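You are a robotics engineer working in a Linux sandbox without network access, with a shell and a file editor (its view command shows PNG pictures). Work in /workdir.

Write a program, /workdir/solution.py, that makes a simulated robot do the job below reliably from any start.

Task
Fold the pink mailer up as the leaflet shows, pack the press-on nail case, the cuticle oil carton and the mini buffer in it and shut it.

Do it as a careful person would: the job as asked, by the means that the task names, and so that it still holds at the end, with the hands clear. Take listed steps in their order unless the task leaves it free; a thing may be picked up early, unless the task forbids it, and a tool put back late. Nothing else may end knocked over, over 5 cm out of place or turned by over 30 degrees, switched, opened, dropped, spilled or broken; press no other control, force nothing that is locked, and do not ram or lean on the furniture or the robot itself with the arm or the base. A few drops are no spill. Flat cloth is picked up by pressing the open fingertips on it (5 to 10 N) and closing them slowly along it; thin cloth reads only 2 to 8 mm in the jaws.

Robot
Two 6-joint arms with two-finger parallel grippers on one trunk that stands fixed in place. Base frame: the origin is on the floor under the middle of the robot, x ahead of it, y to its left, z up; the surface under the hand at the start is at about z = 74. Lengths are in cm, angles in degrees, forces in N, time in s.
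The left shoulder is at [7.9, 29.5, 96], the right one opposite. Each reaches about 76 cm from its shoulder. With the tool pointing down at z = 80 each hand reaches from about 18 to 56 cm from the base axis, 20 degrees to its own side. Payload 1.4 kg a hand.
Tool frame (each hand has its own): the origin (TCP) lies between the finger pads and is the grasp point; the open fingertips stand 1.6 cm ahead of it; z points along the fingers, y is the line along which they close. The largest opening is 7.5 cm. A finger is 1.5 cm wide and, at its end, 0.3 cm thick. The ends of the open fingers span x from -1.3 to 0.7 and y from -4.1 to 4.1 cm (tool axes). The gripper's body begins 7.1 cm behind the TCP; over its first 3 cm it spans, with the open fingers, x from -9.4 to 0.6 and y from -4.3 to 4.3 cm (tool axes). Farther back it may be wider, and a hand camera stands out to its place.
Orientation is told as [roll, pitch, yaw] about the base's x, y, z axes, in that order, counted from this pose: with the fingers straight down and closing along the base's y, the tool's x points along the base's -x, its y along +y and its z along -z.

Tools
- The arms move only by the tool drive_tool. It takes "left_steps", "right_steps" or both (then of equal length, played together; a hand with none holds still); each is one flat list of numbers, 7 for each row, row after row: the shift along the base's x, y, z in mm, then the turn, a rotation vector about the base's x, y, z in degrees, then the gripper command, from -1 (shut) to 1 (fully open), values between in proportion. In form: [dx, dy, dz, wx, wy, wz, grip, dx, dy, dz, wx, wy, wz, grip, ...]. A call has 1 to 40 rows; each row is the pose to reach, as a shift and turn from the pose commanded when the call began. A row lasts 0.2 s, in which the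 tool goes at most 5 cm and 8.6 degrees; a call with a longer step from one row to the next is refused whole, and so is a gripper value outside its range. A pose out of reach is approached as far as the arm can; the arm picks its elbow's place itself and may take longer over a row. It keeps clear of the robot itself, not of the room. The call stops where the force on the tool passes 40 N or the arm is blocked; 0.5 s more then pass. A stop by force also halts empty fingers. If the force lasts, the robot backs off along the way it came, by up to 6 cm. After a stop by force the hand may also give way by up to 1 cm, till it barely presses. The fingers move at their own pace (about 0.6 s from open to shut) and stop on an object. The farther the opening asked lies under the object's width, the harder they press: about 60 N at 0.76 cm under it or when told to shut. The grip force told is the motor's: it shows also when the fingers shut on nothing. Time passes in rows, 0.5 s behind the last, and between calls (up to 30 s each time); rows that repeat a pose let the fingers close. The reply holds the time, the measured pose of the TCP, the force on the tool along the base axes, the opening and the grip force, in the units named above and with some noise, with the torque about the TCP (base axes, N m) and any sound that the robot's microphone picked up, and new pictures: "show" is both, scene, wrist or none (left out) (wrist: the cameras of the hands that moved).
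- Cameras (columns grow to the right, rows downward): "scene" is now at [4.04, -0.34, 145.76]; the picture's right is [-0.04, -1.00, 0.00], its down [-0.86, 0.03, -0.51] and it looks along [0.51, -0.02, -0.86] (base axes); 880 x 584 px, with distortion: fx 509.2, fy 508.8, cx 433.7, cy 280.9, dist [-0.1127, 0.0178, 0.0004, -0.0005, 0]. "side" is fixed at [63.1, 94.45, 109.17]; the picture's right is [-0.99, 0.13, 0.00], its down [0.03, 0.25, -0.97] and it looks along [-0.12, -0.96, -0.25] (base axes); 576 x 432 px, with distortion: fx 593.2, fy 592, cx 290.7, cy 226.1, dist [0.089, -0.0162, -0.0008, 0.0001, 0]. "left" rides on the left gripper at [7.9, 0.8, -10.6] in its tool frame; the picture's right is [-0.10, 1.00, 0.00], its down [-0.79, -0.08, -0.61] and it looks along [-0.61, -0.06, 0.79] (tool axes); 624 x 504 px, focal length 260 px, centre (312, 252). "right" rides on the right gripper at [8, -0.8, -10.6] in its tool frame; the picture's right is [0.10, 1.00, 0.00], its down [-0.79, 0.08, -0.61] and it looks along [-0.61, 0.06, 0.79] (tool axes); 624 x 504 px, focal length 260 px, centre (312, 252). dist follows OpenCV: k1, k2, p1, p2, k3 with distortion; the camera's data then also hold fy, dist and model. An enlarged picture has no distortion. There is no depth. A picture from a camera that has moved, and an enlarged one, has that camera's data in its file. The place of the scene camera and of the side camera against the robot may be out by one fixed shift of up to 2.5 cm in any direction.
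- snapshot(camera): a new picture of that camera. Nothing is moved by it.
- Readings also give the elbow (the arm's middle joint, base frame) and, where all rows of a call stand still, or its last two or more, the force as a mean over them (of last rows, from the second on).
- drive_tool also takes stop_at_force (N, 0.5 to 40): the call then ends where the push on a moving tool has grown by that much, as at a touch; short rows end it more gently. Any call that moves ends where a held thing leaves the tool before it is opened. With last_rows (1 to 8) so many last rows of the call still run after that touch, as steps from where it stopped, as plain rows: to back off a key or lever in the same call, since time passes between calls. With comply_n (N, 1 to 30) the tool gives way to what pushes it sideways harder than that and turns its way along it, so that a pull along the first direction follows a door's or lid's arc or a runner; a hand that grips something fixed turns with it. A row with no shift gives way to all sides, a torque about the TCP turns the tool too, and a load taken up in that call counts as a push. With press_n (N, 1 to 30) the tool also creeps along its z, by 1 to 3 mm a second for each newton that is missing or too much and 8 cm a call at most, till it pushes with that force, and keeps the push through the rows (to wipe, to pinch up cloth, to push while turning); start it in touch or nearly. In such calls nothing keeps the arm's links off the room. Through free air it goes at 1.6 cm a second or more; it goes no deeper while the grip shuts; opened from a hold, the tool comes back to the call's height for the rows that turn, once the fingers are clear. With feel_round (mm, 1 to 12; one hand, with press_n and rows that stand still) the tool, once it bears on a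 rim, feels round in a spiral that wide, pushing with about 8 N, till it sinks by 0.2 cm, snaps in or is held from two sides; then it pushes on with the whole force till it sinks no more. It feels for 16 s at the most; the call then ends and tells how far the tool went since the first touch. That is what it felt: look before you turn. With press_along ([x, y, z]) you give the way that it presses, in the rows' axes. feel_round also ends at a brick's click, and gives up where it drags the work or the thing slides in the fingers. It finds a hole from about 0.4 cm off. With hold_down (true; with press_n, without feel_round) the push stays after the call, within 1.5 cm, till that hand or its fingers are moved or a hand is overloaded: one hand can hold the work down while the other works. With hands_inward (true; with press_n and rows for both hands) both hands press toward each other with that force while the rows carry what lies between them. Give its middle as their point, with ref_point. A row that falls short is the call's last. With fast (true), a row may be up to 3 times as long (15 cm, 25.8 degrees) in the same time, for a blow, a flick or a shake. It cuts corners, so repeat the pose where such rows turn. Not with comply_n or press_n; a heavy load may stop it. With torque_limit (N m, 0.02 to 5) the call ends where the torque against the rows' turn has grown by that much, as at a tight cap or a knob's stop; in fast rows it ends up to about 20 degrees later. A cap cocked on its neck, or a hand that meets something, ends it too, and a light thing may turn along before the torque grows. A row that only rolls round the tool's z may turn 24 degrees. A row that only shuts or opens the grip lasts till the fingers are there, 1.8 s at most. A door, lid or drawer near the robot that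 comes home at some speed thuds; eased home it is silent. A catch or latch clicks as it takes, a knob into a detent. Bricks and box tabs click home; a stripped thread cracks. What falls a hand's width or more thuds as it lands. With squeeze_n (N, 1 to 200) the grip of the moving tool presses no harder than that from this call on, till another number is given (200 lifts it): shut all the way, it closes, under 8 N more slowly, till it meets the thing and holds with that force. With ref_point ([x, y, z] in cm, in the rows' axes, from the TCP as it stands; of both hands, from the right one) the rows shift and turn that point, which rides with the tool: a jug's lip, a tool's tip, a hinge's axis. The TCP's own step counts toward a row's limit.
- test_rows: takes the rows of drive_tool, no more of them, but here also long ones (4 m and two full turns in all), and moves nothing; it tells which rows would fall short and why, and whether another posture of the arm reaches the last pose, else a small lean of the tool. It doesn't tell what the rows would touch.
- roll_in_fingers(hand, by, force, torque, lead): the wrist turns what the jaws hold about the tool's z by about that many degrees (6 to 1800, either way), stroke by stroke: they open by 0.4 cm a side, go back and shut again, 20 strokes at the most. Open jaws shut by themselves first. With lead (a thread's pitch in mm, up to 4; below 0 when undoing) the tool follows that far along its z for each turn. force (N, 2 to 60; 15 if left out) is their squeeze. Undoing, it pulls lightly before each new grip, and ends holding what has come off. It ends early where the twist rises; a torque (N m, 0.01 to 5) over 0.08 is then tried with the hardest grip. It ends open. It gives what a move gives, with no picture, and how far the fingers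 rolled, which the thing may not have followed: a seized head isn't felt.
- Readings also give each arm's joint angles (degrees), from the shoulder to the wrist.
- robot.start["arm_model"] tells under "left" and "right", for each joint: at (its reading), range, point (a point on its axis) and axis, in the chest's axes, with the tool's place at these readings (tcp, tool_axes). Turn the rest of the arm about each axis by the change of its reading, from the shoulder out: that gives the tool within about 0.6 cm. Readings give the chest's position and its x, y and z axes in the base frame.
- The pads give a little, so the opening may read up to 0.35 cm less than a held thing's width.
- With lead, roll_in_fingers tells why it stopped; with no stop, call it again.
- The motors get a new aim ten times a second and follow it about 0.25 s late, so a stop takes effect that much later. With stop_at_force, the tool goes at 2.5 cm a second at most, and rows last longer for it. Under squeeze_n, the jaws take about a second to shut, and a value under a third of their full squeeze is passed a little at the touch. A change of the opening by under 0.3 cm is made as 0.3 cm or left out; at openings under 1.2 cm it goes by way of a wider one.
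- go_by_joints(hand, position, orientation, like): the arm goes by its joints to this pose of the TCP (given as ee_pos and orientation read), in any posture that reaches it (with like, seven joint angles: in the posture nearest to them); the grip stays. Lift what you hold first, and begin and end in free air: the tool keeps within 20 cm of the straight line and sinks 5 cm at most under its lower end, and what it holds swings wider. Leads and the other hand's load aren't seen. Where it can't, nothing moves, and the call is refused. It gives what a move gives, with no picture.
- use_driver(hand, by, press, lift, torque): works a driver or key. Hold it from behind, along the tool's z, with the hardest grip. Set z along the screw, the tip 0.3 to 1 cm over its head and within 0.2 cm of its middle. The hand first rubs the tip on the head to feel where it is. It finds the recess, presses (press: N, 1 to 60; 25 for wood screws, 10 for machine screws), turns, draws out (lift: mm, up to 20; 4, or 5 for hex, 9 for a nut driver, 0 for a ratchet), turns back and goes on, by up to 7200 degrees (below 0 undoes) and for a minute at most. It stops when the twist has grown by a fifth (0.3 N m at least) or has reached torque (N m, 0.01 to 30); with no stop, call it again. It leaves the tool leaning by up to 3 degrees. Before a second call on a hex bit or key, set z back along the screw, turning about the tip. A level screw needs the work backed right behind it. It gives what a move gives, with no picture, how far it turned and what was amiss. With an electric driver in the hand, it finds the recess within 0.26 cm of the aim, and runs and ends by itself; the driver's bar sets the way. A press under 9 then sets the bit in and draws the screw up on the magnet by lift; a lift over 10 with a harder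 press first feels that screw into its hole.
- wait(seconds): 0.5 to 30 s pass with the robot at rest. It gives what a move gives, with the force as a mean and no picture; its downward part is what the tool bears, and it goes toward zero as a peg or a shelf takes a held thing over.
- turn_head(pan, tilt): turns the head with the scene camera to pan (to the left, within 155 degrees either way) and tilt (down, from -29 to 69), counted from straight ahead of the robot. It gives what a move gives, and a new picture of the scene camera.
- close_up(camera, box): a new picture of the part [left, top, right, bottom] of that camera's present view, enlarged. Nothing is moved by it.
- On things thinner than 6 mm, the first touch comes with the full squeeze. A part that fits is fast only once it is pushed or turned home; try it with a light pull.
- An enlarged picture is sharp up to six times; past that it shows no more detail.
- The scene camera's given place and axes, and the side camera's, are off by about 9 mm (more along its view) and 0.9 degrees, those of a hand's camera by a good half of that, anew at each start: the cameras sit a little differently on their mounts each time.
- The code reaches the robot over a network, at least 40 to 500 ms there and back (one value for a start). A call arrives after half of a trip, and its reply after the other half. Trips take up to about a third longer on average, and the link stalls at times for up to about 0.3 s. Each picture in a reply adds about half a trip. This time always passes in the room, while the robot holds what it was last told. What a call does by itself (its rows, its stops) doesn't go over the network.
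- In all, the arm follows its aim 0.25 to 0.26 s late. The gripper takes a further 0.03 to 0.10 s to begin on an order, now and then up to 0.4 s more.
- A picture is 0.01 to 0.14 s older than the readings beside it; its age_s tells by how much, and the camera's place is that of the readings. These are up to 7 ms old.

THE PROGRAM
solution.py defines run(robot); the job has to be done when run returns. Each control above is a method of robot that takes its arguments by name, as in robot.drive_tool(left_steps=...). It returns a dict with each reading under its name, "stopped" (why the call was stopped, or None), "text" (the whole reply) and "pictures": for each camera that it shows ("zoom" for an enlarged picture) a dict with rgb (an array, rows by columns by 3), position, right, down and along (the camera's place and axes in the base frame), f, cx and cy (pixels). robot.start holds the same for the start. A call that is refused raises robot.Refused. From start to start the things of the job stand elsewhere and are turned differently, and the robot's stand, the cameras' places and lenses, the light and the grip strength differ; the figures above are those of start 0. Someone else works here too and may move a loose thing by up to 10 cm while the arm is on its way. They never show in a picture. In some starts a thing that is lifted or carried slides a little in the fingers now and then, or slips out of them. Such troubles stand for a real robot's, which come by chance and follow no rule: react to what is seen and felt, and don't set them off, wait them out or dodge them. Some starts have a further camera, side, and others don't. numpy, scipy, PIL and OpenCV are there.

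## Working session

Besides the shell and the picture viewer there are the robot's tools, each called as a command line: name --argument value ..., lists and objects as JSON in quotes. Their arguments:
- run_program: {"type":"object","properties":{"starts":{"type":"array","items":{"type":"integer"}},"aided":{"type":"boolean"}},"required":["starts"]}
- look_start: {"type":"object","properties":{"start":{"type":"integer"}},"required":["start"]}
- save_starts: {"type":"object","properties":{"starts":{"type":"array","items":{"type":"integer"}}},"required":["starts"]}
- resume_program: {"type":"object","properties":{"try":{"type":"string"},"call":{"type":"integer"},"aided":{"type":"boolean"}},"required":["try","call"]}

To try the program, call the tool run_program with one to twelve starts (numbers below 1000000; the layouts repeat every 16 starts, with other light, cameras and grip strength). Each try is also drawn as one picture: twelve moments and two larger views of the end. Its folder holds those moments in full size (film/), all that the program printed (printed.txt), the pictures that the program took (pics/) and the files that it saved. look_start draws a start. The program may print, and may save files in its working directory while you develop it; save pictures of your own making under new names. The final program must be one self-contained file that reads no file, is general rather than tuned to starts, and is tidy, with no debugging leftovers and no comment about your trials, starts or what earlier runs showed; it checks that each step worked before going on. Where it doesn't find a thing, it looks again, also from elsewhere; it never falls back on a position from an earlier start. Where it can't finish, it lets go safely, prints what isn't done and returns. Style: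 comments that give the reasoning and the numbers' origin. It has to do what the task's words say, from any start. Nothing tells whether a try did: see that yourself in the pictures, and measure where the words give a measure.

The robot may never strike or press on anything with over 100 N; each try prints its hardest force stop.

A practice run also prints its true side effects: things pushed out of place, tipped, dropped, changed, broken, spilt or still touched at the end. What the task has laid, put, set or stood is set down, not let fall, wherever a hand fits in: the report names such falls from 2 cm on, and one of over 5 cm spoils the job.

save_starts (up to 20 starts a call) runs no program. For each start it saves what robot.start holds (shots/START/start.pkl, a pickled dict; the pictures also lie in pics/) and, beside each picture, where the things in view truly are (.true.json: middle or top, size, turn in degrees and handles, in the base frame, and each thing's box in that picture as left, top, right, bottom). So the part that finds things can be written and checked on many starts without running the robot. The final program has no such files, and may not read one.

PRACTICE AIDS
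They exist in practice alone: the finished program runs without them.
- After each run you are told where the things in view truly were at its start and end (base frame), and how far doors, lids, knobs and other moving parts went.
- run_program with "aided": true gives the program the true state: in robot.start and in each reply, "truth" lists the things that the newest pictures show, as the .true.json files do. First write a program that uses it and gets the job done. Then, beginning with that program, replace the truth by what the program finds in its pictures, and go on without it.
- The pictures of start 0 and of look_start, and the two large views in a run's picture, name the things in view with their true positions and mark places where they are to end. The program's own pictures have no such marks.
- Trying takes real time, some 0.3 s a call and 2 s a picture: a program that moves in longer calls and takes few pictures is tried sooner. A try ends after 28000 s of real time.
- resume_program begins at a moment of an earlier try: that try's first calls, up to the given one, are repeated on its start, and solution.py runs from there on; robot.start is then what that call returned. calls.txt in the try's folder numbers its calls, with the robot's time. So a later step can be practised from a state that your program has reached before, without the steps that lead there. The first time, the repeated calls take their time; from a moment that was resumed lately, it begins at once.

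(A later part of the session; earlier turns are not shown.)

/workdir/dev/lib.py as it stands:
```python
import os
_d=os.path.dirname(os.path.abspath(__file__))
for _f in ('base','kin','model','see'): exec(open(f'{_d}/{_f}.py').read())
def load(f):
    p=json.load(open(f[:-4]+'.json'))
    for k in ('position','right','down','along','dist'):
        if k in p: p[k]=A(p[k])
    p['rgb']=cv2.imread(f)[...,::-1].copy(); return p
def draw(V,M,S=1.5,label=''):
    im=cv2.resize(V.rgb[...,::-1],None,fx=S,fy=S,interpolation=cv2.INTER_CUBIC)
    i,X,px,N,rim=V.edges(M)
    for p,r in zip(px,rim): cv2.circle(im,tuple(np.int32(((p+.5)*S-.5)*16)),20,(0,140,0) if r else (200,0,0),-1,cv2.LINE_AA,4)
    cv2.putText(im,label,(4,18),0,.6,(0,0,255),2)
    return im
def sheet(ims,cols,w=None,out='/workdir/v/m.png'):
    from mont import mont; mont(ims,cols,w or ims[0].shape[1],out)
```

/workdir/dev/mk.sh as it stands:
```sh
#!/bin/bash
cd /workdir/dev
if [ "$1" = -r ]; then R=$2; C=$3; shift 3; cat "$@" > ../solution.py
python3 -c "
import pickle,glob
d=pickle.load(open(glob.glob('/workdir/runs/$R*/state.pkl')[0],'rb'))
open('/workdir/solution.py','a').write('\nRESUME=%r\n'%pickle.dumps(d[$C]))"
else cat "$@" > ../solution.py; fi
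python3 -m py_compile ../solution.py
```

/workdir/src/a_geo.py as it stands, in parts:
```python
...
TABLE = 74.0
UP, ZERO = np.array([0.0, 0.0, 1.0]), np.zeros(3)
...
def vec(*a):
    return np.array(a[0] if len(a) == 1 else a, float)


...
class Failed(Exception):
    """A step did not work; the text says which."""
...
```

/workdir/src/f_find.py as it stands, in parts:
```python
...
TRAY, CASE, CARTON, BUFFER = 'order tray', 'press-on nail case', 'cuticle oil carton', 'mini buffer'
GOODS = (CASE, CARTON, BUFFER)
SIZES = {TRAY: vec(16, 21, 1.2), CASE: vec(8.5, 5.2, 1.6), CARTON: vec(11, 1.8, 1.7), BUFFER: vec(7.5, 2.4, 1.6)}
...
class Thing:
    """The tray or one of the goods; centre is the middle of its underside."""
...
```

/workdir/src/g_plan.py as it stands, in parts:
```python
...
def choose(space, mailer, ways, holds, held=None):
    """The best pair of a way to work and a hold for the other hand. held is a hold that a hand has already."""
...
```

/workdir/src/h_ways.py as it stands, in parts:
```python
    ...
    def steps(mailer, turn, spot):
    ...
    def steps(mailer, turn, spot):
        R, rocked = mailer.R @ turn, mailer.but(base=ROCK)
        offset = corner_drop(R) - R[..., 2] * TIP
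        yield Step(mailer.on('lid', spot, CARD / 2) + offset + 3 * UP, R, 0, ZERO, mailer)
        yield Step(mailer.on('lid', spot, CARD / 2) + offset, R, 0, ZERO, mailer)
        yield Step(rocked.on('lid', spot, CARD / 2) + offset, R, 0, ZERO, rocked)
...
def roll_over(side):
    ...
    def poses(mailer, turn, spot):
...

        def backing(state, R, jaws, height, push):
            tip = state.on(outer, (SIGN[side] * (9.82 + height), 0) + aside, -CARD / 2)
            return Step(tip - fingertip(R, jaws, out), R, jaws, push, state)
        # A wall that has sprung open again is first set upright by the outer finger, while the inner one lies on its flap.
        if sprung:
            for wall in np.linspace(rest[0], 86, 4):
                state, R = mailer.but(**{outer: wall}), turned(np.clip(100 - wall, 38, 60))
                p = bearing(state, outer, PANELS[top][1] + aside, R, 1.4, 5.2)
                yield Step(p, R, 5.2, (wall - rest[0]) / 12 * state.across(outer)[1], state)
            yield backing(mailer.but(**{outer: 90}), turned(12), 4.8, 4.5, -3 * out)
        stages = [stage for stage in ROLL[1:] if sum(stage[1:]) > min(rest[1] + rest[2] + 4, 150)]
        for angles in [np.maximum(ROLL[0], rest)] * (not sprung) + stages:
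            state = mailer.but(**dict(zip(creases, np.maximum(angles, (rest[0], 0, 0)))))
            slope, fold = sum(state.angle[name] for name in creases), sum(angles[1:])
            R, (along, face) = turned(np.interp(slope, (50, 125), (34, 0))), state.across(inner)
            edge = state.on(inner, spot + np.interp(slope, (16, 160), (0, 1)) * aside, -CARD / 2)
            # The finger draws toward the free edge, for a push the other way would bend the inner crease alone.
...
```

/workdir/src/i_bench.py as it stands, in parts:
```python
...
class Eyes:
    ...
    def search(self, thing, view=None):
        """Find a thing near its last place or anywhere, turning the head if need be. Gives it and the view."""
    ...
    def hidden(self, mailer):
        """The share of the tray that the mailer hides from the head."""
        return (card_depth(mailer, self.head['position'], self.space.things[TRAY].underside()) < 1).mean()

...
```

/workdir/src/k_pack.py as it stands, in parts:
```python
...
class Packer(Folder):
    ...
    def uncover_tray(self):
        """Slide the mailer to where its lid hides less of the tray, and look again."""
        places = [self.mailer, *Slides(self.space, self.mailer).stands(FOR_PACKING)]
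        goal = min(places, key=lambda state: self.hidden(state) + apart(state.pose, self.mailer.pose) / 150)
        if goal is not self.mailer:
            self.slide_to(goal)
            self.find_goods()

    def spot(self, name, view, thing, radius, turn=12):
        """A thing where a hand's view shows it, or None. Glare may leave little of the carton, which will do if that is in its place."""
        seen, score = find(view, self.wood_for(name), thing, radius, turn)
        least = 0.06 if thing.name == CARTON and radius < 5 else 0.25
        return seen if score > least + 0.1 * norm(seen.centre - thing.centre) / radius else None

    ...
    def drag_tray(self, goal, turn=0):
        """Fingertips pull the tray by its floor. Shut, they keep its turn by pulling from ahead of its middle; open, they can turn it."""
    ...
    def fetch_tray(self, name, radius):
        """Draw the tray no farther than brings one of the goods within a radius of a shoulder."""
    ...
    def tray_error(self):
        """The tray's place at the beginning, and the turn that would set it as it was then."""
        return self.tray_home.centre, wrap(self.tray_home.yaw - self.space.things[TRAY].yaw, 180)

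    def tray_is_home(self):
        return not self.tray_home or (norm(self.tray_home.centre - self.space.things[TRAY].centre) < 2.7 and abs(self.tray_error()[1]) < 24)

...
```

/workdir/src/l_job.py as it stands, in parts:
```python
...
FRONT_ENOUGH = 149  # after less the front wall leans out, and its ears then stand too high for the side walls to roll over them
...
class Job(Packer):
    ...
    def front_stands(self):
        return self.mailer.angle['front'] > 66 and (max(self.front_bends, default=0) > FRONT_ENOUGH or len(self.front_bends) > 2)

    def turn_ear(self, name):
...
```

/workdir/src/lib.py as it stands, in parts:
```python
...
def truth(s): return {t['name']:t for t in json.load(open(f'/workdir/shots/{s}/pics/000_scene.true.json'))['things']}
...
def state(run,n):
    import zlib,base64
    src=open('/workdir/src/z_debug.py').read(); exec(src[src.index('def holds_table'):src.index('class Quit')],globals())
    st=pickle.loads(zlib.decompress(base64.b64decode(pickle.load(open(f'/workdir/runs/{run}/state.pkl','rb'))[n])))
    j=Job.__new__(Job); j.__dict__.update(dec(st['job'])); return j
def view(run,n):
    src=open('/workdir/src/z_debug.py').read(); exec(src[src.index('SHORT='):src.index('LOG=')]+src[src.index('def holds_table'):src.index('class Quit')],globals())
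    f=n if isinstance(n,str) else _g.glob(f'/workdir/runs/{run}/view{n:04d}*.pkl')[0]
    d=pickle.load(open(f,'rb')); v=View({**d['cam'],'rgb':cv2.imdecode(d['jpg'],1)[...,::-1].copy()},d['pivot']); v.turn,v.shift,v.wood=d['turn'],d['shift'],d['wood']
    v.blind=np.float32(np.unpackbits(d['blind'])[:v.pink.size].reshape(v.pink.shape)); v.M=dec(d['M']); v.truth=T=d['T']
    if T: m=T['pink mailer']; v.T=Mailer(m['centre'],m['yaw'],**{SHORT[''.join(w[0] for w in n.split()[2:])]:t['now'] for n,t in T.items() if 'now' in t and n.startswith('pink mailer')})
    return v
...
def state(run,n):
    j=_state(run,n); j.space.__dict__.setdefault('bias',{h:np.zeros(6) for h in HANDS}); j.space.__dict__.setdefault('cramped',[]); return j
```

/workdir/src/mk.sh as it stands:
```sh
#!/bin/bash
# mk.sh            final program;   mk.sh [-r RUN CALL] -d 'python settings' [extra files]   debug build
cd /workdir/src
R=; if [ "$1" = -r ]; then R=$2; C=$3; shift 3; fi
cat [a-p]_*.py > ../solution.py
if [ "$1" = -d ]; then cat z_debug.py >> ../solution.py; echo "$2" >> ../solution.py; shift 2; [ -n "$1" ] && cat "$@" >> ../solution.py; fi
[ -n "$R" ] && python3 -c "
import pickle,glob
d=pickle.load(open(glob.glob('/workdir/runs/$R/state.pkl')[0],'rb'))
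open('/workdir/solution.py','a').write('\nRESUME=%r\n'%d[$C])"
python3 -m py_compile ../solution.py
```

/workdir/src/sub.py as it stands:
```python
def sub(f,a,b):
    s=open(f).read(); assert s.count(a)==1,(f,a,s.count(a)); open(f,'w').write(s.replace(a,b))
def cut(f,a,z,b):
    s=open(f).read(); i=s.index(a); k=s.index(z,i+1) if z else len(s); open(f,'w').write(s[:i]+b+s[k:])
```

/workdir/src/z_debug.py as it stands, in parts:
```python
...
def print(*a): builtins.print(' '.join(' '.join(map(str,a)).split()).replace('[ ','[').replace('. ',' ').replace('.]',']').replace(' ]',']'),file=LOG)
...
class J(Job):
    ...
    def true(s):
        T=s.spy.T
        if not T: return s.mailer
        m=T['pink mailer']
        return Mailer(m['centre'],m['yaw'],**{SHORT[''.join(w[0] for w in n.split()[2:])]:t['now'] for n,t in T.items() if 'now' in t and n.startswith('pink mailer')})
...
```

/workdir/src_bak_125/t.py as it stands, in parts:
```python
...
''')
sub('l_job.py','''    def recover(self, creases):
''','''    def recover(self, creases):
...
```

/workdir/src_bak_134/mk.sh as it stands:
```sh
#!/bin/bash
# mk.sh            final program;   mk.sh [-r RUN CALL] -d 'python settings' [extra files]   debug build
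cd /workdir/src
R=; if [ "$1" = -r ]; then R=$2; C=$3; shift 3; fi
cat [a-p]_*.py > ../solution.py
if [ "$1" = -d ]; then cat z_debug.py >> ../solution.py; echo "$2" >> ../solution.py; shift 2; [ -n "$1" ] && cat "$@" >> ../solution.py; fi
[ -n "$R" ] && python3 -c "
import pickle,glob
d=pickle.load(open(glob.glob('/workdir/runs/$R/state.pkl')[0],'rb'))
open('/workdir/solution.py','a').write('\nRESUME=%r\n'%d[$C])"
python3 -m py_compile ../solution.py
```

```bash
cd /workdir/src; sed -i 's/R, 1.4, 5.2)/R, 1.4, 4.8)/; s/Step(p, R, 5.2, (wall/Step(p, R, 4.8, (wall/' h_ways.py; ./ov 134 | cut -c1-900; sed -n 1,125p j_fold.py
```

```text
start48: find@0 wings@3 wings@70 wings@116 back@134 front@178 front@223 ![left hand does not see mailer where it was.] front@281 ![left hand does not see mailer where it was.] front@304 ear@340 ear@380 ear@398 ear@424 side@441 side@496 case@558 case@578 carton@607 ![jaws missed cuticle oil carton.] carton@631 ![jaws missed cuticle oil carton.] carton@654 buffer@697 ![tray is not where it was.] buffer@713 ![tray is not where it was.] buffer@728 ![tray is not where it was.] buffer@743 buffer@759 ![mini buffer is not where it was.] buffer@776 ![mini buffer is not where it was.]
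start49: find@0 wings@3 wings@76 back@127 front@182 front@215 ear@247 ear@284 ![ear did not turn from there.] ear@317 ear@364 ear@392 side@411 side@468 case@527 carton@556 buffer@587 tuck@615 lid@647
start51: find@0 wings@3 wings@82 back@138 front@191 front@222 front@266 front@286 ear@311 ear@349 ear@367 ear@395 side@413 side@465 case@514 carton@543 buffer@574 tuck@601 lid@632
start52: find@0 wings@3 wings@54 wings@73 back@112 front@158 front@196 ear@240 ear@278 ear@295 ![left hand fell short: arm would meet robot's body.] ear@351 ear@376 side@394 side@462 case@510 carton@539 buffer@569 tuck@610 lid@642
start53: find@0 wings@3 wings@45 wings@64 back@114 front@159 front@193 ear@249 ear@286 ear@313 ear@330 ear@358 side@376 side@440 case@500 carton@529 buffer@572 tuck@599 lid@641
start56: find@0 wings@3 wings@67 back@117 front@162 front@206 ear@262 ear@300 ear@318 ear@348 side@367 side@420 case@483 ![press-on nail case is not to be seen.] case@511 carton@527 buffer@562 tuck@571 lid@603
start57: find@0 wings@3 wings@69 back@119 front@163 front@197 ear@240 ear@284 ear@302 ear@329 side@349 side@403 case@452 carton@481 buffer@524 tuck@552 lid@583
start58: find@0 wings@3 wings@52 wings@102 back@169 front@227 front@275 ear@304 ear@341 ear@359 ear@389 side@407 side@469 side@480 case@544 case@564 carton@594 buffer@625 tray@653 tuck@665 lid@698
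start59: find@0 wings@3 wings@69 back@125 front@171 front@215 front@257 ear@279 ear@318 ear@337 ear@364 side@393 side@447 case@509 case@531 ![left hand stopped: stopped in row 1 (left hand): held thing ] case@563 carton@592 buffer@635 tray@663 tray@676 tuck@687 lid@730
start60: find@0 wings@3 wings@56 wings@82 back@120 back@160 front@200 front@235 front@277 front@318 ear@358 ear@398 ear@416 ear@441 side@460 ![left hand fell short: arm would meet other arm.] side@521 side@574 ![left hand does not see mailer where it was.] side@600 side@645 side@687 ![mailer does not look as it should.] ![mailer does not look as it should.] ![mailer does not look as it should.] ![mailer does not look as it should.] ![mailer does not look as it should.] ![mailer does not look as it should.] ![mailer does not look as it should.]
start62: find@0 wings@3 wings@40 back@102 front@146 front@190 front@221 front@240 ear@259 ear@301 ear@319 ear@349 side@370 side@434 side@445 ![outer wall did not rise.] side@491 case@540 carton@569 buffer@599 tuck@625 lid@656
start63: find@0 wings@3 wings@46 wings@73 back@131 front@173 front@206 front@249 front@269 ear@289 ear@326 ear@344 ear@382 side@400 side@455 case@516 case@536 carton@566 buffer@597 tray@625 tuck@637 lid@668
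# ---------------------------------------------------------------- folding

UPRIGHT_BACK = 86


class Folder(Bench):
    """Bending the creases. Each method ends by measuring what it has bent."""

    def bent(self, state, *names):
        """Expect the creases to spring back from the angles that they have in a state."""
        rests = {name: np.sign(state.angle[name]) * springs_back_to(abs(state.angle[name])) for name in names}
        self.mailer = self.mailer.but(**{name: max(rest, self.mailer.angle[name], key=abs) for name, rest in rests.items()})

    def flip(self, name, holds, force):
        plan = self.prepare([flip_up(name, force)], holds)
        rig, hand, out = self.rig, plan.hand, self.mailer.crease(name)[1]
        self.look(hand)
        rig.move(hand, plan.steps(self.mailer)[1:2])
        self.look(hand)
        steps = plan.steps(self.mailer)
        rig.settle(hand, steps[1], tries=1)
        rig.go(OTHER[hand], push=-20 * UP + brace(steps))
        with suppress(OutOfReach):
            rig.move(hand, steps[2:], stride=0.35)
        rig.move(hand, [Step(steps[-1].p + 4 * out), Step(steps[0].p + out + 2 * UP)])
        rig.go(OTHER[hand], push=-20 * UP)
        self.bent(steps[-2].mailer, name)
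        self.measure(hand, **{name: 10})

    def beside_edge(self, plan):
        """Stand a finger on the table, or at the height of a raised edge, just outside that edge."""
        steps = plan.steps(self.mailer)
        self.rig.move(plan.hand, [steps[0], Step(steps[1].p + 1.5 * UP)])
        self.rig.move(plan.hand, steps[1:2], stride=0.35)
        if steps[1].push.any():
            self.feel(plan.hand, TABLE, 0.6)
            self.rig.move(plan.hand, [Step(steps[1].p + 0.1 * UP)])
        return steps

    def slip_under(self, hand, steps):
        """A leaning finger that is pushed along the table digs in, so it goes a little above it."""
        over = Step(steps[2].p + 0.9 * UP, steps[2].R)
        self.rig.move(hand, [Step(steps[1].p + 1.3 * UP), Step(steps[2].p + 1.3 * UP), over], stride=0.7)
        self.rig.settle(hand, over)
        self.rig.move(hand, [steps[2]._replace(p=self.hands[hand].aim[0] - 0.9 * UP, R=None)], stride=0.5)

    def get_under(self, ways, holds):
        """One hand rocks the mailer back, the other puts a finger under a flat panel, and the first holds the base."""
        rig, plan = self.rig, self.plan(ways, holds)
        hand, other, start = plan.hand, plan.hold.hand, plan.steps(self.mailer)[2]
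        rock = alone(self.space, self.mailer, plan.hold.way.after, other, body(hand, start.p, start.R, WIDE)[:2], plan.hold.steps(self.mailer)[0].R)
        self.let_go()
        self.park(hand)
        self.approach(rock)
        self.look(other, back=5, lid=8)
        self.approach(plan)
        self.look(hand)
        steps, rocking = self.beside_edge(plan), rock.steps(self.mailer)
        rig.move(other, rocking[:1])
        rig.move(other, rocking[1:], stride=0.5)
        rig.settle(other, rocking[-1])
        self.slip_under(hand, steps)
        rig.move(other, rocking[1::-1], stride=0.7)
        self.hold(plan.hold, look=False)
        return plan, steps

    def sweep(self, name, ways, holds, most=4.5):
        """Gives the angle to which the panel was bent."""
        if AFTER_ROCKING in holds:
            plan, steps = self.get_under(ways, holds)
        else:
            plan = self.prepare(ways, holds)
            self.look(plan.hand, **{name: 5})
            steps = self.beside_edge(plan)
        rig, hand, holding = self.rig, plan.hand, plan.hold.steps(self.mailer)[-1].push
        rig.go(OTHER[hand], push=holding + brace(steps))
        rig.move(hand, steps[2:3], stride=0.35, rest=2)
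        reached = rig.follow(hand, steps[2:], most=most, finger=self.mailer.crease(name)[1])
        self.bent(reached, name)
        # Back the way it came, until the panel has stopped following.
        back = [Step(step.p, step.R) for step in steps[-2:1:-1] if self.mailer.angle[name] - 20 < step.mailer.angle[name] <= reached.angle[name]]
        rig.move(hand, back)
        rig.go(hand, self.hands[hand].aim[0] + 3 * self.mailer.across(name)[0] + 2 * UP)
        rig.go(OTHER[hand], push=-17 * UP)
        # Near its end the front wall presses its ears backward against the side flaps.
        ears = dict.fromkeys(sorted(carried_by(name) - {name}), 11)
        self.mailer = self.mailer.but(**{ear: min(self.mailer.angle[ear], np.interp(reached.angle[name], (140, 160), (0, -36))) for ear in ears})
        self.measure(hand, **{name: 26}, **ears)
        return reached.angle[name]

    def back_wall(self):
        plan = self.prepare(Z_FOLDS, [BY_BACK])
        rig, hand = self.rig, plan.hand
        self.look(hand, wingR=6)
        steps = self.grip(plan, 'wingR')
        rig.go(OTHER[hand], push=-21 * UP + brace(steps))
        reached = rig.follow(hand, steps, pace=1.6, most=6)
        self.bent(reached, 'back', 'lid')
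        (Q, t), (held, at) = self.mailer.frame('wingR'), steps[-1].mailer.frame('wingR')
        p, R = t + Q @ held.T @ (steps[-1].p - at), Q @ held.T @ steps[-1].R
        back = [step._replace(push=ZERO) for step in steps[::-1] if self.mailer.angle['back'] < step.mailer.angle['back'] < reached.angle['back']]
        rig.move(hand, back + [Step(p, R)], stride=1.5)
        rig.go(hand, jaws=3.5)
        rig.go(hand, p - 6 * R[:, 2])
        rig.go(OTHER[hand], push=-17 * UP)

    def swing(self, name, holds):
        plan = self.prepare([swing_in(name)], holds)
        rig, hand, wall = self.rig, plan.hand, PANELS[name][0]
        self.look(hand, **{name: 6, wall: 6})
        steps = plan.steps(self.mailer)
        rig.move(hand, steps[:2], stride=1.5)
        reached = rig.follow(hand, steps[1:], pace=1.8, most=2.5)
        self.bent(reached, name)
        back = [Step(step.p, step.R) for step in steps[-2:0:-1] if self.mailer.angle[name] - 35 < step.mailer.angle[name] <= reached.angle[name]]
        rig.move(hand, back, stride=1.5)
        p, R = self.hands[hand].aim
        rig.go(hand, p - 6 * R[:, 2], stride=1.5)
        expected, loose = self.mailer.angle[name], {wall: 6} if self.mailer.angle[wall] < 75 and wall == 'back' else {}
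        # The last of the push has leant a loose back wall over to about 50 degrees.
        self.mailer = self.mailer.but(**dict.fromkeys(loose, 51))
        self.measure(hand, **{name: 24}, **loose)
        # An ear that has stuck on the base will spring back yet.
        self.mailer = self.mailer.but(**{name: min(self.mailer.angle[name], expected + 20)})
```

```bash
cd /workdir/src; ./lg 134_start48 223 341 | cut -c1-170; echo; ./lg 134_start62 430 492 | cut -c1-170; echo; for s in 51 60 62 63; do grep -h "follow front" ../runs/134_start$s/log.txt | cut -d' ' -f4-7 | tr '\n' ';'; echo; done; grep -h "follow front" ../runs/13[04]_*/log.txt | wc -l
```

```text
223 measure l 0.1 front~47/47 fearR~0/0 fearL~0/0 {front=47}
== 223 raise the front wall 1316s
225 SLIDE [39.2 -7.5 -128.4] [37 -12 -130] [10.6 18.5] wingR
227 look r 0.3 wingR~88/86 
231 grip wingR 0.21
237 stock {x=36.2 y=-10.5}
237 PLAN sweep_over 1.8 l| r
244 look l 1.8 front~47/47 back~66/59 
248-260 follow front 139/151 [-2.8 -17.2 22.2] {front=151 fearR=-43 fearL=-40 x=37.1 yaw=-136}
265 measure l 0.0 front~77/74 back~66/60 fearR~0/-19 fearL~0/-18 d[-0.9 -0]6 {front=74 fearR=-19 fearL=-18}
Trying to raise the front wall: the left hand does not see the mailer where it was.
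281 stock front~71/74 fearR~0/-19 fearL~-16/-18 
== 281 raise the front wall 1523s
281 PLAN sweep_over 1.2 l| r
283 look r 0.8 fearR~0/-19 
288 look l 0.0 front~73/74 fearR~0/-19 
Trying to raise the front wall: the left hand does not see the mailer where it was.
304 stock front~74/74 fearR~0/-19 fearL~-17/-18 
== 304 raise the front wall 1603s
304 SLIDE [36.7 -11.2 -136.5] [40 -9 -130] [4 -8.6] front
306 look l 0.4 front~72/74 fearR~0/-19 
310 grip front 0.21
317 stock fearR~0/-19 {front=81 lid=-65 x=39.5 y=-8.8 yaw=-131}
317 PLAN sweep_over 1.8 l| r
319 look r 0.4 fearR~0/-19 
325 look l 0.9 front~84/81 fearR~0/-19 
329-335 follow front 154/144 [1.2 -10.1 7.4] {front=144 fearR=-24 fearL=-23}
340 measure l 0.6 front~86/86 fearR~-20/-19 fearL~-16/-18 {front=86 fearR=-19 fearL=-18}
== 340 turn the ears in 1731s

434 stock front~90/86 back~90/83 outerL~90/90 {front=86 lid=-58 fearR=97 bearR=93 topL=79 innerL=100}
== 434 roll the side walls in 1937s
434 PLAN press_top 2.5 r [-9.2 0] z[0 0 -1] x[-1 -0 0]
436 look r 0.9 back~90/83 
>> 441 heard: click, click
445 stock front~90/88 back~90/87 outerL~90/90 {back=87}
== 445 roll the side walls in 1967s
445 PLAN roll_over 0.8 r| l
447 look l 0.4 outerL~90/90 
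451 grip outerL 0.84
455 measure r 1.4 fearR~98/97 bearR~95/93 {topL=82 TILT 1}
462-473 follow outerR 88/-0 topR 58/1 innerR 13/1 [-0.6 0.3 3] {TILT 1}
475 measure r 1.4 outerR~0/-0 innerR~0/1 {TILT 1}
Trying to roll the side walls in: the outer wall did not rise.
491 stock front~90/88 back~90/87 outerR~0/0 innerR~0/1 
== 491 roll the side walls in 2129s
491 PLAN roll_over 0.8 r| l

100/42 [1.9 -7.9 1];148/155 [-2.1 -16.8 20.8];142/153 [-3.1 -23.2 21.7];154/155 [-4.4 -15.5 19.8];
100/111 [-0.1 -12.4 1.5];140/150 [-2 -18.8 20.7];148/150 [-3.7 -17.8 22.6];146/151 [-4 -19.5 22.2];
100/47 [-1.3 -5.7 1.1];145/151 [-3.3 -21.3 20.3];139/152 [-4.7 -23.4 19.4];139/152 [-5.6 -24 21.6];
100/89 [0.5 -11.6 -0.6];147/150 [-2.6 -14.3 18.3];145/152 [-5.7 -21.1 20.6];147/153 [-4.1 -15.2 19.1];
67
```

```bash
cd /workdir/src; for d in ../runs/13[04]_*; do echo -n "${d##*start}: "; grep -h -A1 "follow front" $d/log.txt | grep -v "front 100/" | python3 -c "
import sys,re
o=[]
for l in sys.stdin:
    m=re.search(r'follow front (\S+) \[(.*?)\]',l)
    if m: o.append(m[1]+' F%.0f'%sum(float(a)**2 for a in m[2].split())**.5)
    m=re.search(r'measure.*front~(\S+)',l)
    if m and o: o[-1]+=' >'+m[1]
print('; '.join(o))"; done
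```

```text
32: 147/152 F32 >72/82; 149/153 F27 >95/91
33: 155/159 F17 >88/88
34: 151/153 F27 >90/89
35: 149/156 F29 >82/79
36: 146/152 F27 >81/76; 143/153 F31 >80/90; 153/152 F26 >93/90
37: 153/153 F27 >88/87
38: 151/152 F25 >89/87
39: 154/155 F20 >90/88
42: 154/158 F21 >92/91
44: 148/151 F26 >81/80; 145/152 F30 >89/90; 142/152 F33 >95/91
45: 98/99 F13 >60/52; 146/152 F31 >83/80; 154/159 F18 >94/91
47: 145/152 F31 >84/82; 149/152 F22 >92/90
48: 139/151 F28 >77/74; 154/144 F13 >86/86
49: 149/152 F31 >82/79
51: 148/155 F27 >81/79; 142/153 F32 >94/91; 154/155 F26 >91/92
52: 99/89 F12 >44/46; 149/151 F24 >74/76
53: 154/156 F20 >85/87
56: 98/88 F15 >47/44; 153/158 F28 >94/92
57: 151/152 F28 >88/87
58: 155/161 F23 >92/90
59: 145/152 F31 >82/80; 153/161 F25 >98/95
60: 140/150 F28 >84/78; 148/150 F29 >91/89; 146/151 F30 >93/90
62: 145/151 F30 >82/79; 139/152 F31 >93/88; 139/152 F33 >87/90
63: 147/150 F23 >81/79; 145/152 F30 >92/89; 147/153 F25 >94/90
```

```bash
cd /workdir/src; cat > e1.py <<'E'
from sub import *
sub('l_job.py',"""        return self.mailer.angle['front'] > 66 and (max(self.front_bends, default=0) > FRONT_ENOUGH or len(self.front_bends) > 2)
""","""        \"\"\"The ears may stop the wall short of the full bend. Then it gains by a second bending, and hardly by a third.\"\"\"
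        return self.mailer.angle['front'] > (66 if max(self.front_bends, default=0) > FRONT_ENOUGH else max(66, 114 - 16 * len(self.front_bends)))
""")
E
python3 e1.py; cat > x1.py <<'E'
_i=J.__init__
def init(s,robot):
    _i(s,robot); M=s.true(); f0=s.rig.follow
    todo={'L':M.yaw>-75,'R':M.centre[0]>47}
    def follow(name,steps,*a,**kw):
        for side in 'LR':
            if todo[side] and steps[0].mailer.angle['outer'+side]>80 and steps[-1].mailer.angle['inner'+side]-steps[0].mailer.angle['inner'+side]>20:
                todo[side]=False; f0(name,steps,*a,**kw); raise Failed('FORCED')
        return f0(name,steps,*a,**kw)
    s.rig.follow=follow
J.__init__=init
E
cat dry.py | head -60; ./mk.sh -d 'TRIES=6; MAX_TIME=6000' x1.py
```

```text
from lib import *
from multiprocessing import Pool
import glob
class D(Job):
    def __init__(s,n):
        s.out=f'{n}:'; s.clicks,s.presses,s.flips=(dict.fromkeys(SIGN,0) for _ in range(3)); s.rig=type('R',(),{'clicks':0})
        f=sorted(glob.glob(f'/workdir/runs/1??_start{n}/view0003h.pkl'))
        v=view(None,f[-1]) if f else headview(shot(n)); v.turn,v.shift=np.eye(3),ZERO; w=wood_colour(v)
        M=fit(v,find(v,w,Mailer((45,-5),0),40)[0],turn=.6,shift=1.5,place=9,yaw=9)[0]; tray=find(v,w,Thing(TRAY,vec(55,5,TABLE),0),40,90)[0]
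        s.mailer=M; s.space=Space(); s.space.table=Table(v,w,M,tray); s.space.things={TRAY:tray}
        s.goods={k:find(v,w,Thing(k,tray.centre+TRAY_FLOOR*UP,0),13)[0] for k in GOODS}
    def set(s,tag,ways,holds,**a):
        p=s.plan(ways,holds); s.out+=f' {tag}'+(f'={p.room:.1f}' if p.room<.8 else ''); s.mailer=s.mailer.but(**a).settled(); return p
    def survey(s,**k): pass
    def let_go(s): pass
    def park(s,n): pass
    def hold(s,plan): M=s.mailer=s.mailer.moved(plan.steps(s.mailer)[-1].mailer.centre,plan.steps(s.mailer)[-1].mailer.yaw); s.out+=f' {plan.hand[0]}{"" if plan.way.pinched else "p"}({M.centre[0]:.0f},{M.centre[1]:.0f},{M.yaw:.0f})'
    def flip(s,n,h,f): s.set('f'+n[-1],[flip_up(n,f)],h,**{n:17})
    def sweep(s,w,n,h):
        p=s.plan(w,h); s.set(n[0]+n[-1],w,h,**{n:82 if n=='front' else 93 if p.way is w[0] else 48})
    def back_wall(s): s.set('Z',Z_FOLDS,[BY_BACK],back=58,lid=-58)
    def swing(s,n,h): s.set(n[0]+n[-1],[swing_in(n)],h,**{n:92})
    def side_wall(s,k,h): s.set('S'+k,[roll_over(k)],h,**dict.fromkeys(wall_creases(k),90)); s.rig.clicks+=2
    def find_goods(s): s.space.things.update(s.goods)
    def prepare(s,w,h): return s.set('P',w,h)
    def pick(s,*a): pass
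    def put(s,plan,t): g=plan.way.spot[plan.i]; s.goods[t.name]=t.moved(s.mailer.at(*g[2:4],CARD),s.mailer.yaw+g[4])
    def look_at(s,*a): return False
    def drag_tray(s,goal):
        try: super().drag_tray(goal)
        except Failed as e:
            if 'room' in str(e): raise
        t=s.space.things[TRAY]; d=goal-t.centre; s.out+=f'tray{d[:2].round()}'
        for k,g in s.goods.items():
            if not s.is_packed(k): s.goods[k]=g.moved(g.centre+d,g.yaw)
        s.space.things[TRAY]=t.moved(goal,t.yaw); s.find_goods()
    def twist(s,w,n,r): s.set('T',[w],[AT_FRONT],**{n:r})
    def hem_tuck(s,h): s.set('H',[hem()],h,tuck=95,lid=2)
    shuts=0
    def shut(s,f): s.set('C',[tuck_in()],[])
    def attempt(s,text,work,c):
        try: work()
        except Failed as e: s.out+=f' FAIL[{text}: {e}]'; raise
def dry(n):
    d=D(n); t0=time.time()
    try:
        for st in d.stages(): d.finish(st)
    except Failed: pass
    return d.out+f' {time.time()-t0:.0f}s'
if __name__=='__main__':
    with Pool(2) as P:
        for o in P.imap(dry,[int(a) for a in sys.argv[1:]] or range(15)): print(o,flush=True)
```

```bash
cd /workdir/src; cat > t.py <<'E'
from lib import *
class Stop(Exception): pass
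def prep(j):
    def f(ways,holds):
        p=choose(j.space,j.mailer,ways,holds); print('  ',ways.index(p.way),p.hand,p.way.spot[p.i],round(p.room,1),p.steps(j.mailer)[-1].R[:,2]); raise Stop
    j.prepare=f
for run,n,name in (('134_start48',558,CASE),('134_start48',697,BUFFER),('134_start59',509,CASE),('134_start58',544,CASE),('134_start63',516,CASE)):
    j=state(run,n); prep(j); v=view(run,n); T=v.truth
    for k in GOODS:
        if k not in j.packed: j.space.things[k]=Thing(k,vec(T[k]['centre'])-SIZES[k]*UP/2,T[k]['yaw'])
    with suppress(Stop): j.fetch_tray(name,49)
for run,n,home in (('134_start59',663,(62,8,-20)),('134_start48',776,(70.2,27.2,96)),('134_start58',653,(55,9.7,-153))):
    j=state(run,n); prep(j); j.tray_home=Thing(TRAY,vec(*home[:2],TABLE),home[2]); print(j.tray_is_home(),j.tray_error())
    with suppress(Stop): j.drag_tray(*j.tray_error())
j=state('134_start56',483); v=view('134_start56',484); j.head=v.camera; T=v.truth['cream order tray']; j.space.things[TRAY]=Thing(TRAY,vec(*T['centre'][:2],TABLE),T['yaw'])
j.slide_to=lambda g: print(j.mailer.pose,j.hidden(j.mailer),g.pose,j.hidden(g)); j.find_goods=lambda:0; j.uncover_tray()
E
python3 t.py
```

```text
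   0 left [ 5. -8.] 2.3 [ 0.26  0.03 -0.97]
   1 left [-2.5 -4.5] 2.5 [ 0.  0. -1.]
   0 left [-5. -4.] 2.1 [ 0.26  0.02 -0.97]
   0 left [5. 4.] 1.3 [ 0.25 -0.08 -0.97]
   0 left [-5.   -5.33] 2.4 [ 0.  0. -1.]
False (array([62.,  8., 74.]), np.float64(35.0))
   1 left [ 0. -3.] 2.5 [ 0.47 -0.17 -0.87]
False (array([70.2, 27.2, 74. ]), np.float64(2.0))
   1 left [-2.5 -4.5] 2.5 [ 0.5   0.05 -0.87]
False (array([55. ,  9.7, 74. ]), np.float64(-2.0))
   1 left [-2.5  4.5] 2.5 [ 0.  0. -1.]
[ 37.02  -6.15 -89.49] 0.3673469387755102 [  37.  -12. -110.] 0.0
```

run_program --starts '[64,66,68,70,71,72,73,74,75,76,77,79]' --aided true

```text
start 64: the program ran to its end; ended at 0 s after 0 calls; force stops 0; side effects: none; picture: runs/135_start64/film.png
truly, at the start (base frame, cm): pink mailer middle [41.5, -4.1, 74.1], turned -126.0 degrees; press-on nail case middle [64.2, 26.6, 75.2], turned 96.0 degrees; pink mailer inside top [41.8, -4.4, 74.3], turned -126.0 degrees; cuticle oil carton middle [71.4, 27.3, 75.2], turned 96.0 degrees; mini buffer middle [77.0, 27.9, 75.2], turned 96.0 degrees; pink mailer right front ear middle [27.2, -8.8, 74.1], turned to -0.0 degrees (shut 90.0, open 0.0); pink mailer front wall middle [34.1, 1.1, 74.1], turned to 0.0 degrees (shut 90.0, open 0.0); pink mailer left front ear middle [41.3, 10.9, 74.1], turned to -0.0 degrees (shut 90.0, open 0.0); pink mailer right outer wall middle [33.9, -14.7, 74.1], turned to -0.0 degrees (shut 90.0, open 0.0); pink mailer right wall top middle [31.9, -17.5, 74.1], turned to 0.0 degrees (shut 90.0, open 0.0); pink mailer right inner wall middle [29.9, -20.3, 74.1], turned to 0.0 degrees (shut 90.0, open 0.0); pink mailer left wall top middle [51.1, 9.3, 74.1], turned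 to 0.0 degrees (shut 90.0, open 0.0); pink mailer left inner wall middle [53.1, 12.1, 74.1], turned to 0.0 degrees (shut 90.0, open 0.0); pink mailer left outer wall middle [49.1, 6.4, 74.1], turned to -0.0 degrees (shut 90.0, open 0.0); pink mailer right back ear middle [41.7, -19.2, 74.1], turned to 0.0 degrees (shut 90.0, open 0.0); pink mailer back wall middle [48.8, -9.4, 74.1], turned to -0.0 degrees (shut 90.0, open 0.0)
truly, at the end (base frame, cm): pink mailer middle [41.5, -4.1, 74.1], turned -126.0 degrees; press-on nail case middle [64.2, 26.6, 75.2], turned 96.0 degrees; pink mailer inside top [41.8, -4.4, 74.3], turned -126.0 degrees; cuticle oil carton middle [71.4, 27.3, 75.2], turned 96.0 degrees; mini buffer middle [77.0, 27.9, 75.2], turned 96.0 degrees; pink mailer right front ear middle [27.2, -8.8, 74.1], turned to -0.0 degrees (shut 90.0, open 0.0); pink mailer front wall middle [34.1, 1.1, 74.1], turned to 0.0 degrees (shut 90.0, open 0.0); pink mailer left front ear middle [41.3, 10.9, 74.1], turned to -0.0 degrees (shut 90.0, open 0.0); pink mailer right outer wall middle [33.9, -14.7, 74.1], turned to -0.0 degrees (shut 90.0, open 0.0); pink mailer right wall top middle [31.9, -17.5, 74.1], turned to 0.0 degrees (shut 90.0, open 0.0); pink mailer right inner wall middle [29.9, -20.3, 74.1], turned to 0.0 degrees (shut 90.0, open 0.0); pink mailer left wall top middle [51.1, 9.3, 74.1], turned to 0.0 degrees (shut 90.0, open 0.0); pink mailer left inner wall middle [53.1, 12.1, 74.1], turned to 0.0 degrees (shut 90.0, open 0.0); pink mailer left outer wall middle [49.1, 6.4, 74.1], turned to -0.0 degrees (shut 90.0, open 0.0); pink mailer right back ear middle [41.7, -19.2, 74.1], turned to 0.0 degrees (shut 90.0, open 0.0); pink mailer back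 wall middle [48.8, -9.4, 74.1], turned to -0.0 degrees (shut 90.0, open 0.0)
truly, parts that move: pink mailer right front ear turns from 90 (shut) to 0 (open) degrees: -0 at the start, -0 to -0 on the way, -0 at the end; pink mailer front wall turns from 90 (shut) to 0 (open) degrees: 0 at the start, 0 to 0 on the way, 0 at the end; pink mailer left front ear turns from 90 (shut) to 0 (open) degrees: -0 at the start, -0 to -0 on the way, -0 at the end; pink mailer right outer wall turns from 90 (shut) to 0 (open) degrees: -0 at the start, -0 to -0 on the way, -0 at the end; pink mailer right wall top turns from 90 (shut) to 0 (open) degrees: 0 at the start, 0 to 0 on the way, 0 at the end; pink mailer right inner wall turns from 90 (shut) to 0 (open) degrees: 0 at the start, 0 to 0 on the way, 0 at the end; pink mailer left wall top turns from 90 (shut) to 0 (open) degrees: 0 at the start, 0 to 0 on the way, 0 at the end; pink mailer left inner wall turns from 90 (shut) to 0 (open) degrees: 0 at the start, 0 to 0 on the way, 0 at the end
e "solution.py", line 2869, in mark s.marks[s.spy.n]=base64.b64encode(zlib.compress(pickle.dumps(dict(n=s.spy.n,T=s.spy.T,k=s.k,job=enc(job))))) ~~~~~~~~~~~~^^^^^^^^^^^^^^^^^^^^^^^^^^^^^^^^^^^^^^^^^^^^^^ _pickle.PicklingError: Can't pickle <class '<run_path>.J'>: import of module '<run_path>' failed

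start 66: the program ran to its end; ended at 0 s after 0 calls; force stops 0; side effects: none; picture: runs/135_start66/film.png
truly, at the start (base frame, cm): pink mailer middle [44.9, -24.7, 74.1], turned -71.0 degrees; press-on nail case middle [50.2, 27.5, 75.2], turned -43.0 degrees; pink mailer inside top [45.3, -24.6, 74.3], turned -71.0 degrees; cuticle oil carton middle [45.3, 22.3, 75.2], turned -43.0 degrees; mini buffer middle [41.4, 18.2, 75.2], turned -43.0 degrees; pink mailer left front ear middle [32.5, -16.2, 74.1], turned to -0.0 degrees (shut 90.0, open 0.0); pink mailer left outer wall middle [40.6, -12.4, 74.1], turned to -0.0 degrees (shut 90.0, open 0.0); pink mailer left wall top middle [39.5, -9.1, 74.1], turned to 0.0 degrees (shut 90.0, open 0.0); pink mailer front wall middle [36.4, -27.7, 74.1], turned to 0.0 degrees (shut 90.0, open 0.0); pink mailer left inner wall middle [38.4, -5.9, 74.1], turned to 0.0 degrees (shut 90.0, open 0.0); pink mailer left back ear middle [49.3, -10.3, 74.1], turned to 0.0 degrees (shut 90.0, open 0.0); pink mailer back wall middle [53.5, -21.7, 74.1], turned to -0.0 degrees (shut 90.0, open 0.0); pink mailer right front ear middle [40.5, -39.1, 74.1], turned to -0.0 degrees (shut 90.0, open 0.0); pink mailer right outer wall middle [49.2, -37.0, 74.1], turned to -0.0 degrees (shut 90.0, open 0.0); pink mailer left lid wing middle [58.3, -8.3, 74.1], turned to 0.0 degrees (shut 90.0, open 0.0); pink mailer lid middle [61.9, -18.8, 74.1], turned to -0.0 degrees (shut 90.0, open 0.0)
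truly, at the end (base frame, cm): pink mailer middle [44.9, -24.7, 74.1], turned -71.0 degrees; press-on nail case middle [50.2, 27.5, 75.2], turned -43.0 degrees; pink mailer inside top [45.3, -24.6, 74.3], turned -71.0 degrees; cuticle oil carton middle [45.3, 22.3, 75.2], turned -43.0 degrees; mini buffer middle [41.4, 18.2, 75.2], turned -43.0 degrees; pink mailer left front ear middle [32.5, -16.2, 74.1], turned to -0.0 degrees (shut 90.0, open 0.0); pink mailer left outer wall middle [40.6, -12.4, 74.1], turned to -0.0 degrees (shut 90.0, open 0.0); pink mailer left wall top middle [39.5, -9.1, 74.1], turned to 0.0 degrees (shut 90.0, open 0.0); pink mailer front wall middle [36.4, -27.7, 74.1], turned to 0.0 degrees (shut 90.0, open 0.0); pink mailer left inner wall middle [38.4, -5.9, 74.1], turned to 0.0 degrees (shut 90.0, open 0.0); pink mailer left back ear middle [49.3, -10.3, 74.1], turned to 0.0 degrees (shut 90.0, open 0.0); pink mailer back wall middle [53.5, -21.7, 74.1], turned to -0.0 degrees (shut 90.0, open 0.0); pink mailer right front ear middle [40.5, -39.1, 74.1], turned to -0.0 degrees (shut 90.0, open 0.0); pink mailer right outer wall middle [49.2, -37.0, 74.1], turned to -0.0 degrees (shut 90.0, open 0.0); pink mailer left lid wing middle [58.3, -8.3, 74.1], turned to 0.0 degrees (shut 90.0, open 0.0); pink mailer lid middle [61.9, -18.8, 74.1], turned to -0.0 degrees (shut 90.0, open 0.0)
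truly, parts that move: pink mailer left front ear turns from 90 (shut) to 0 (open) degrees: -0 at the start, -0 to -0 on the way, -0 at the end; pink mailer left outer wall turns from 90 (shut) to 0 (open) degrees: -0 at the start, -0 to -0 on the way, -0 at the end; pink mailer left wall top turns from 90 (shut) to 0 (open) degrees: 0 at the start, 0 to 0 on the way, 0 at the end; pink mailer front wall turns from 90 (shut) to 0 (open) degrees: 0 at the start, 0 to 0 on the way, 0 at the end; pink mailer left inner wall turns from 90 (shut) to 0 (open) degrees: 0 at the start, 0 to 0 on the way, 0 at the end; pink mailer left back ear turns from 90 (shut) to 0 (open) degrees: 0 at the start, 0 to 0 on the way, 0 at the end; pink mailer back wall turns from 90 (shut) to 0 (open) degrees: -0 at the start, -0 to -0 on the way, -0 at the end; pink mailer right front ear turns from 90 (shut) to 0 (open) degrees: -0 at the start, -0 to -0 on the way, -0 at the end
e "solution.py", line 2869, in mark s.marks[s.spy.n]=base64.b64encode(zlib.compress(pickle.dumps(dict(n=s.spy.n,T=s.spy.T,k=s.k,job=enc(job))))) ~~~~~~~~~~~~^^^^^^^^^^^^^^^^^^^^^^^^^^^^^^^^^^^^^^^^^^^^^^ _pickle.PicklingError: Can't pickle <class '<run_path>.J'>: import of module '<run_path>' failed

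start 68: the program ran to its end; ended at 0 s after 0 calls; force stops 0; side effects: none; picture: runs/135_start68/film.png
truly, at the start (base frame, cm): pink mailer middle [38.7, -20.9, 74.1], turned -82.0 degrees; press-on nail case middle [40.8, 8.5, 75.2], turned 139.0 degrees; pink mailer inside top [39.1, -20.9, 74.3], turned -82.0 degrees; cuticle oil carton middle [45.6, 14.0, 75.2], turned 139.0 degrees; mini buffer middle [49.2, 18.2, 75.2], turned 139.0 degrees; pink mailer front wall middle [29.7, -22.2, 74.1], turned to 0.0 degrees (shut 90.0, open 0.0); pink mailer left outer wall middle [36.9, -8.1, 74.1], turned to -0.0 degrees (shut 90.0, open 0.0); pink mailer left front ear middle [28.2, -10.1, 74.1], turned to -0.0 degrees (shut 90.0, open 0.0); pink mailer back wall middle [47.6, -19.7, 74.1], turned to -0.0 degrees (shut 90.0, open 0.0); pink mailer left wall top middle [36.4, -4.6, 74.1], turned to 0.0 degrees (shut 90.0, open 0.0); pink mailer left back ear middle [45.8, -7.7, 74.1], turned to 0.0 degrees (shut 90.0, open 0.0); pink mailer right front ear middle [31.5, -34.2, 74.1], turned to -0.0 degrees (shut 90.0, open 0.0); pink mailer right outer wall middle [40.4, -33.8, 74.1], turned to -0.0 degrees (shut 90.0, open 0.0); pink mailer left inner wall middle [36.0, -1.2, 74.1], turned to 0.0 degrees (shut 90.0, open 0.0); cream order tray middle [44.8, 13.1, 74.6], turned 139.0 degrees; pink mailer right back ear middle [49.1, -31.7, 74.1], turned to 0.0 degrees (shut 90.0, open 0.0)
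truly, at the end (base frame, cm): pink mailer middle [38.7, -20.9, 74.1], turned -82.0 degrees; press-on nail case middle [40.8, 8.5, 75.2], turned 139.0 degrees; pink mailer inside top [39.1, -20.9, 74.3], turned -82.0 degrees; cuticle oil carton middle [45.6, 14.0, 75.2], turned 139.0 degrees; mini buffer middle [49.2, 18.2, 75.2], turned 139.0 degrees; pink mailer front wall middle [29.7, -22.2, 74.1], turned to 0.0 degrees (shut 90.0, open 0.0); pink mailer left outer wall middle [36.9, -8.1, 74.1], turned to -0.0 degrees (shut 90.0, open 0.0); pink mailer left front ear middle [28.2, -10.1, 74.1], turned to -0.0 degrees (shut 90.0, open 0.0); pink mailer back wall middle [47.6, -19.7, 74.1], turned to -0.0 degrees (shut 90.0, open 0.0); pink mailer left wall top middle [36.4, -4.6, 74.1], turned to 0.0 degrees (shut 90.0, open 0.0); pink mailer left back ear middle [45.8, -7.7, 74.1], turned to 0.0 degrees (shut 90.0, open 0.0); pink mailer right front ear middle [31.5, -34.2, 74.1], turned to -0.0 degrees (shut 90.0, open 0.0); pink mailer right outer wall middle [40.4, -33.8, 74.1], turned to -0.0 degrees (shut 90.0, open 0.0); pink mailer left inner wall middle [36.0, -1.2, 74.1], turned to 0.0 degrees (shut 90.0, open 0.0); cream order tray middle [44.8, 13.1, 74.6], turned 139.0 degrees; pink mailer right back ear middle [49.1, -31.7, 74.1], turned to 0.0 degrees (shut 90.0, open 0.0)
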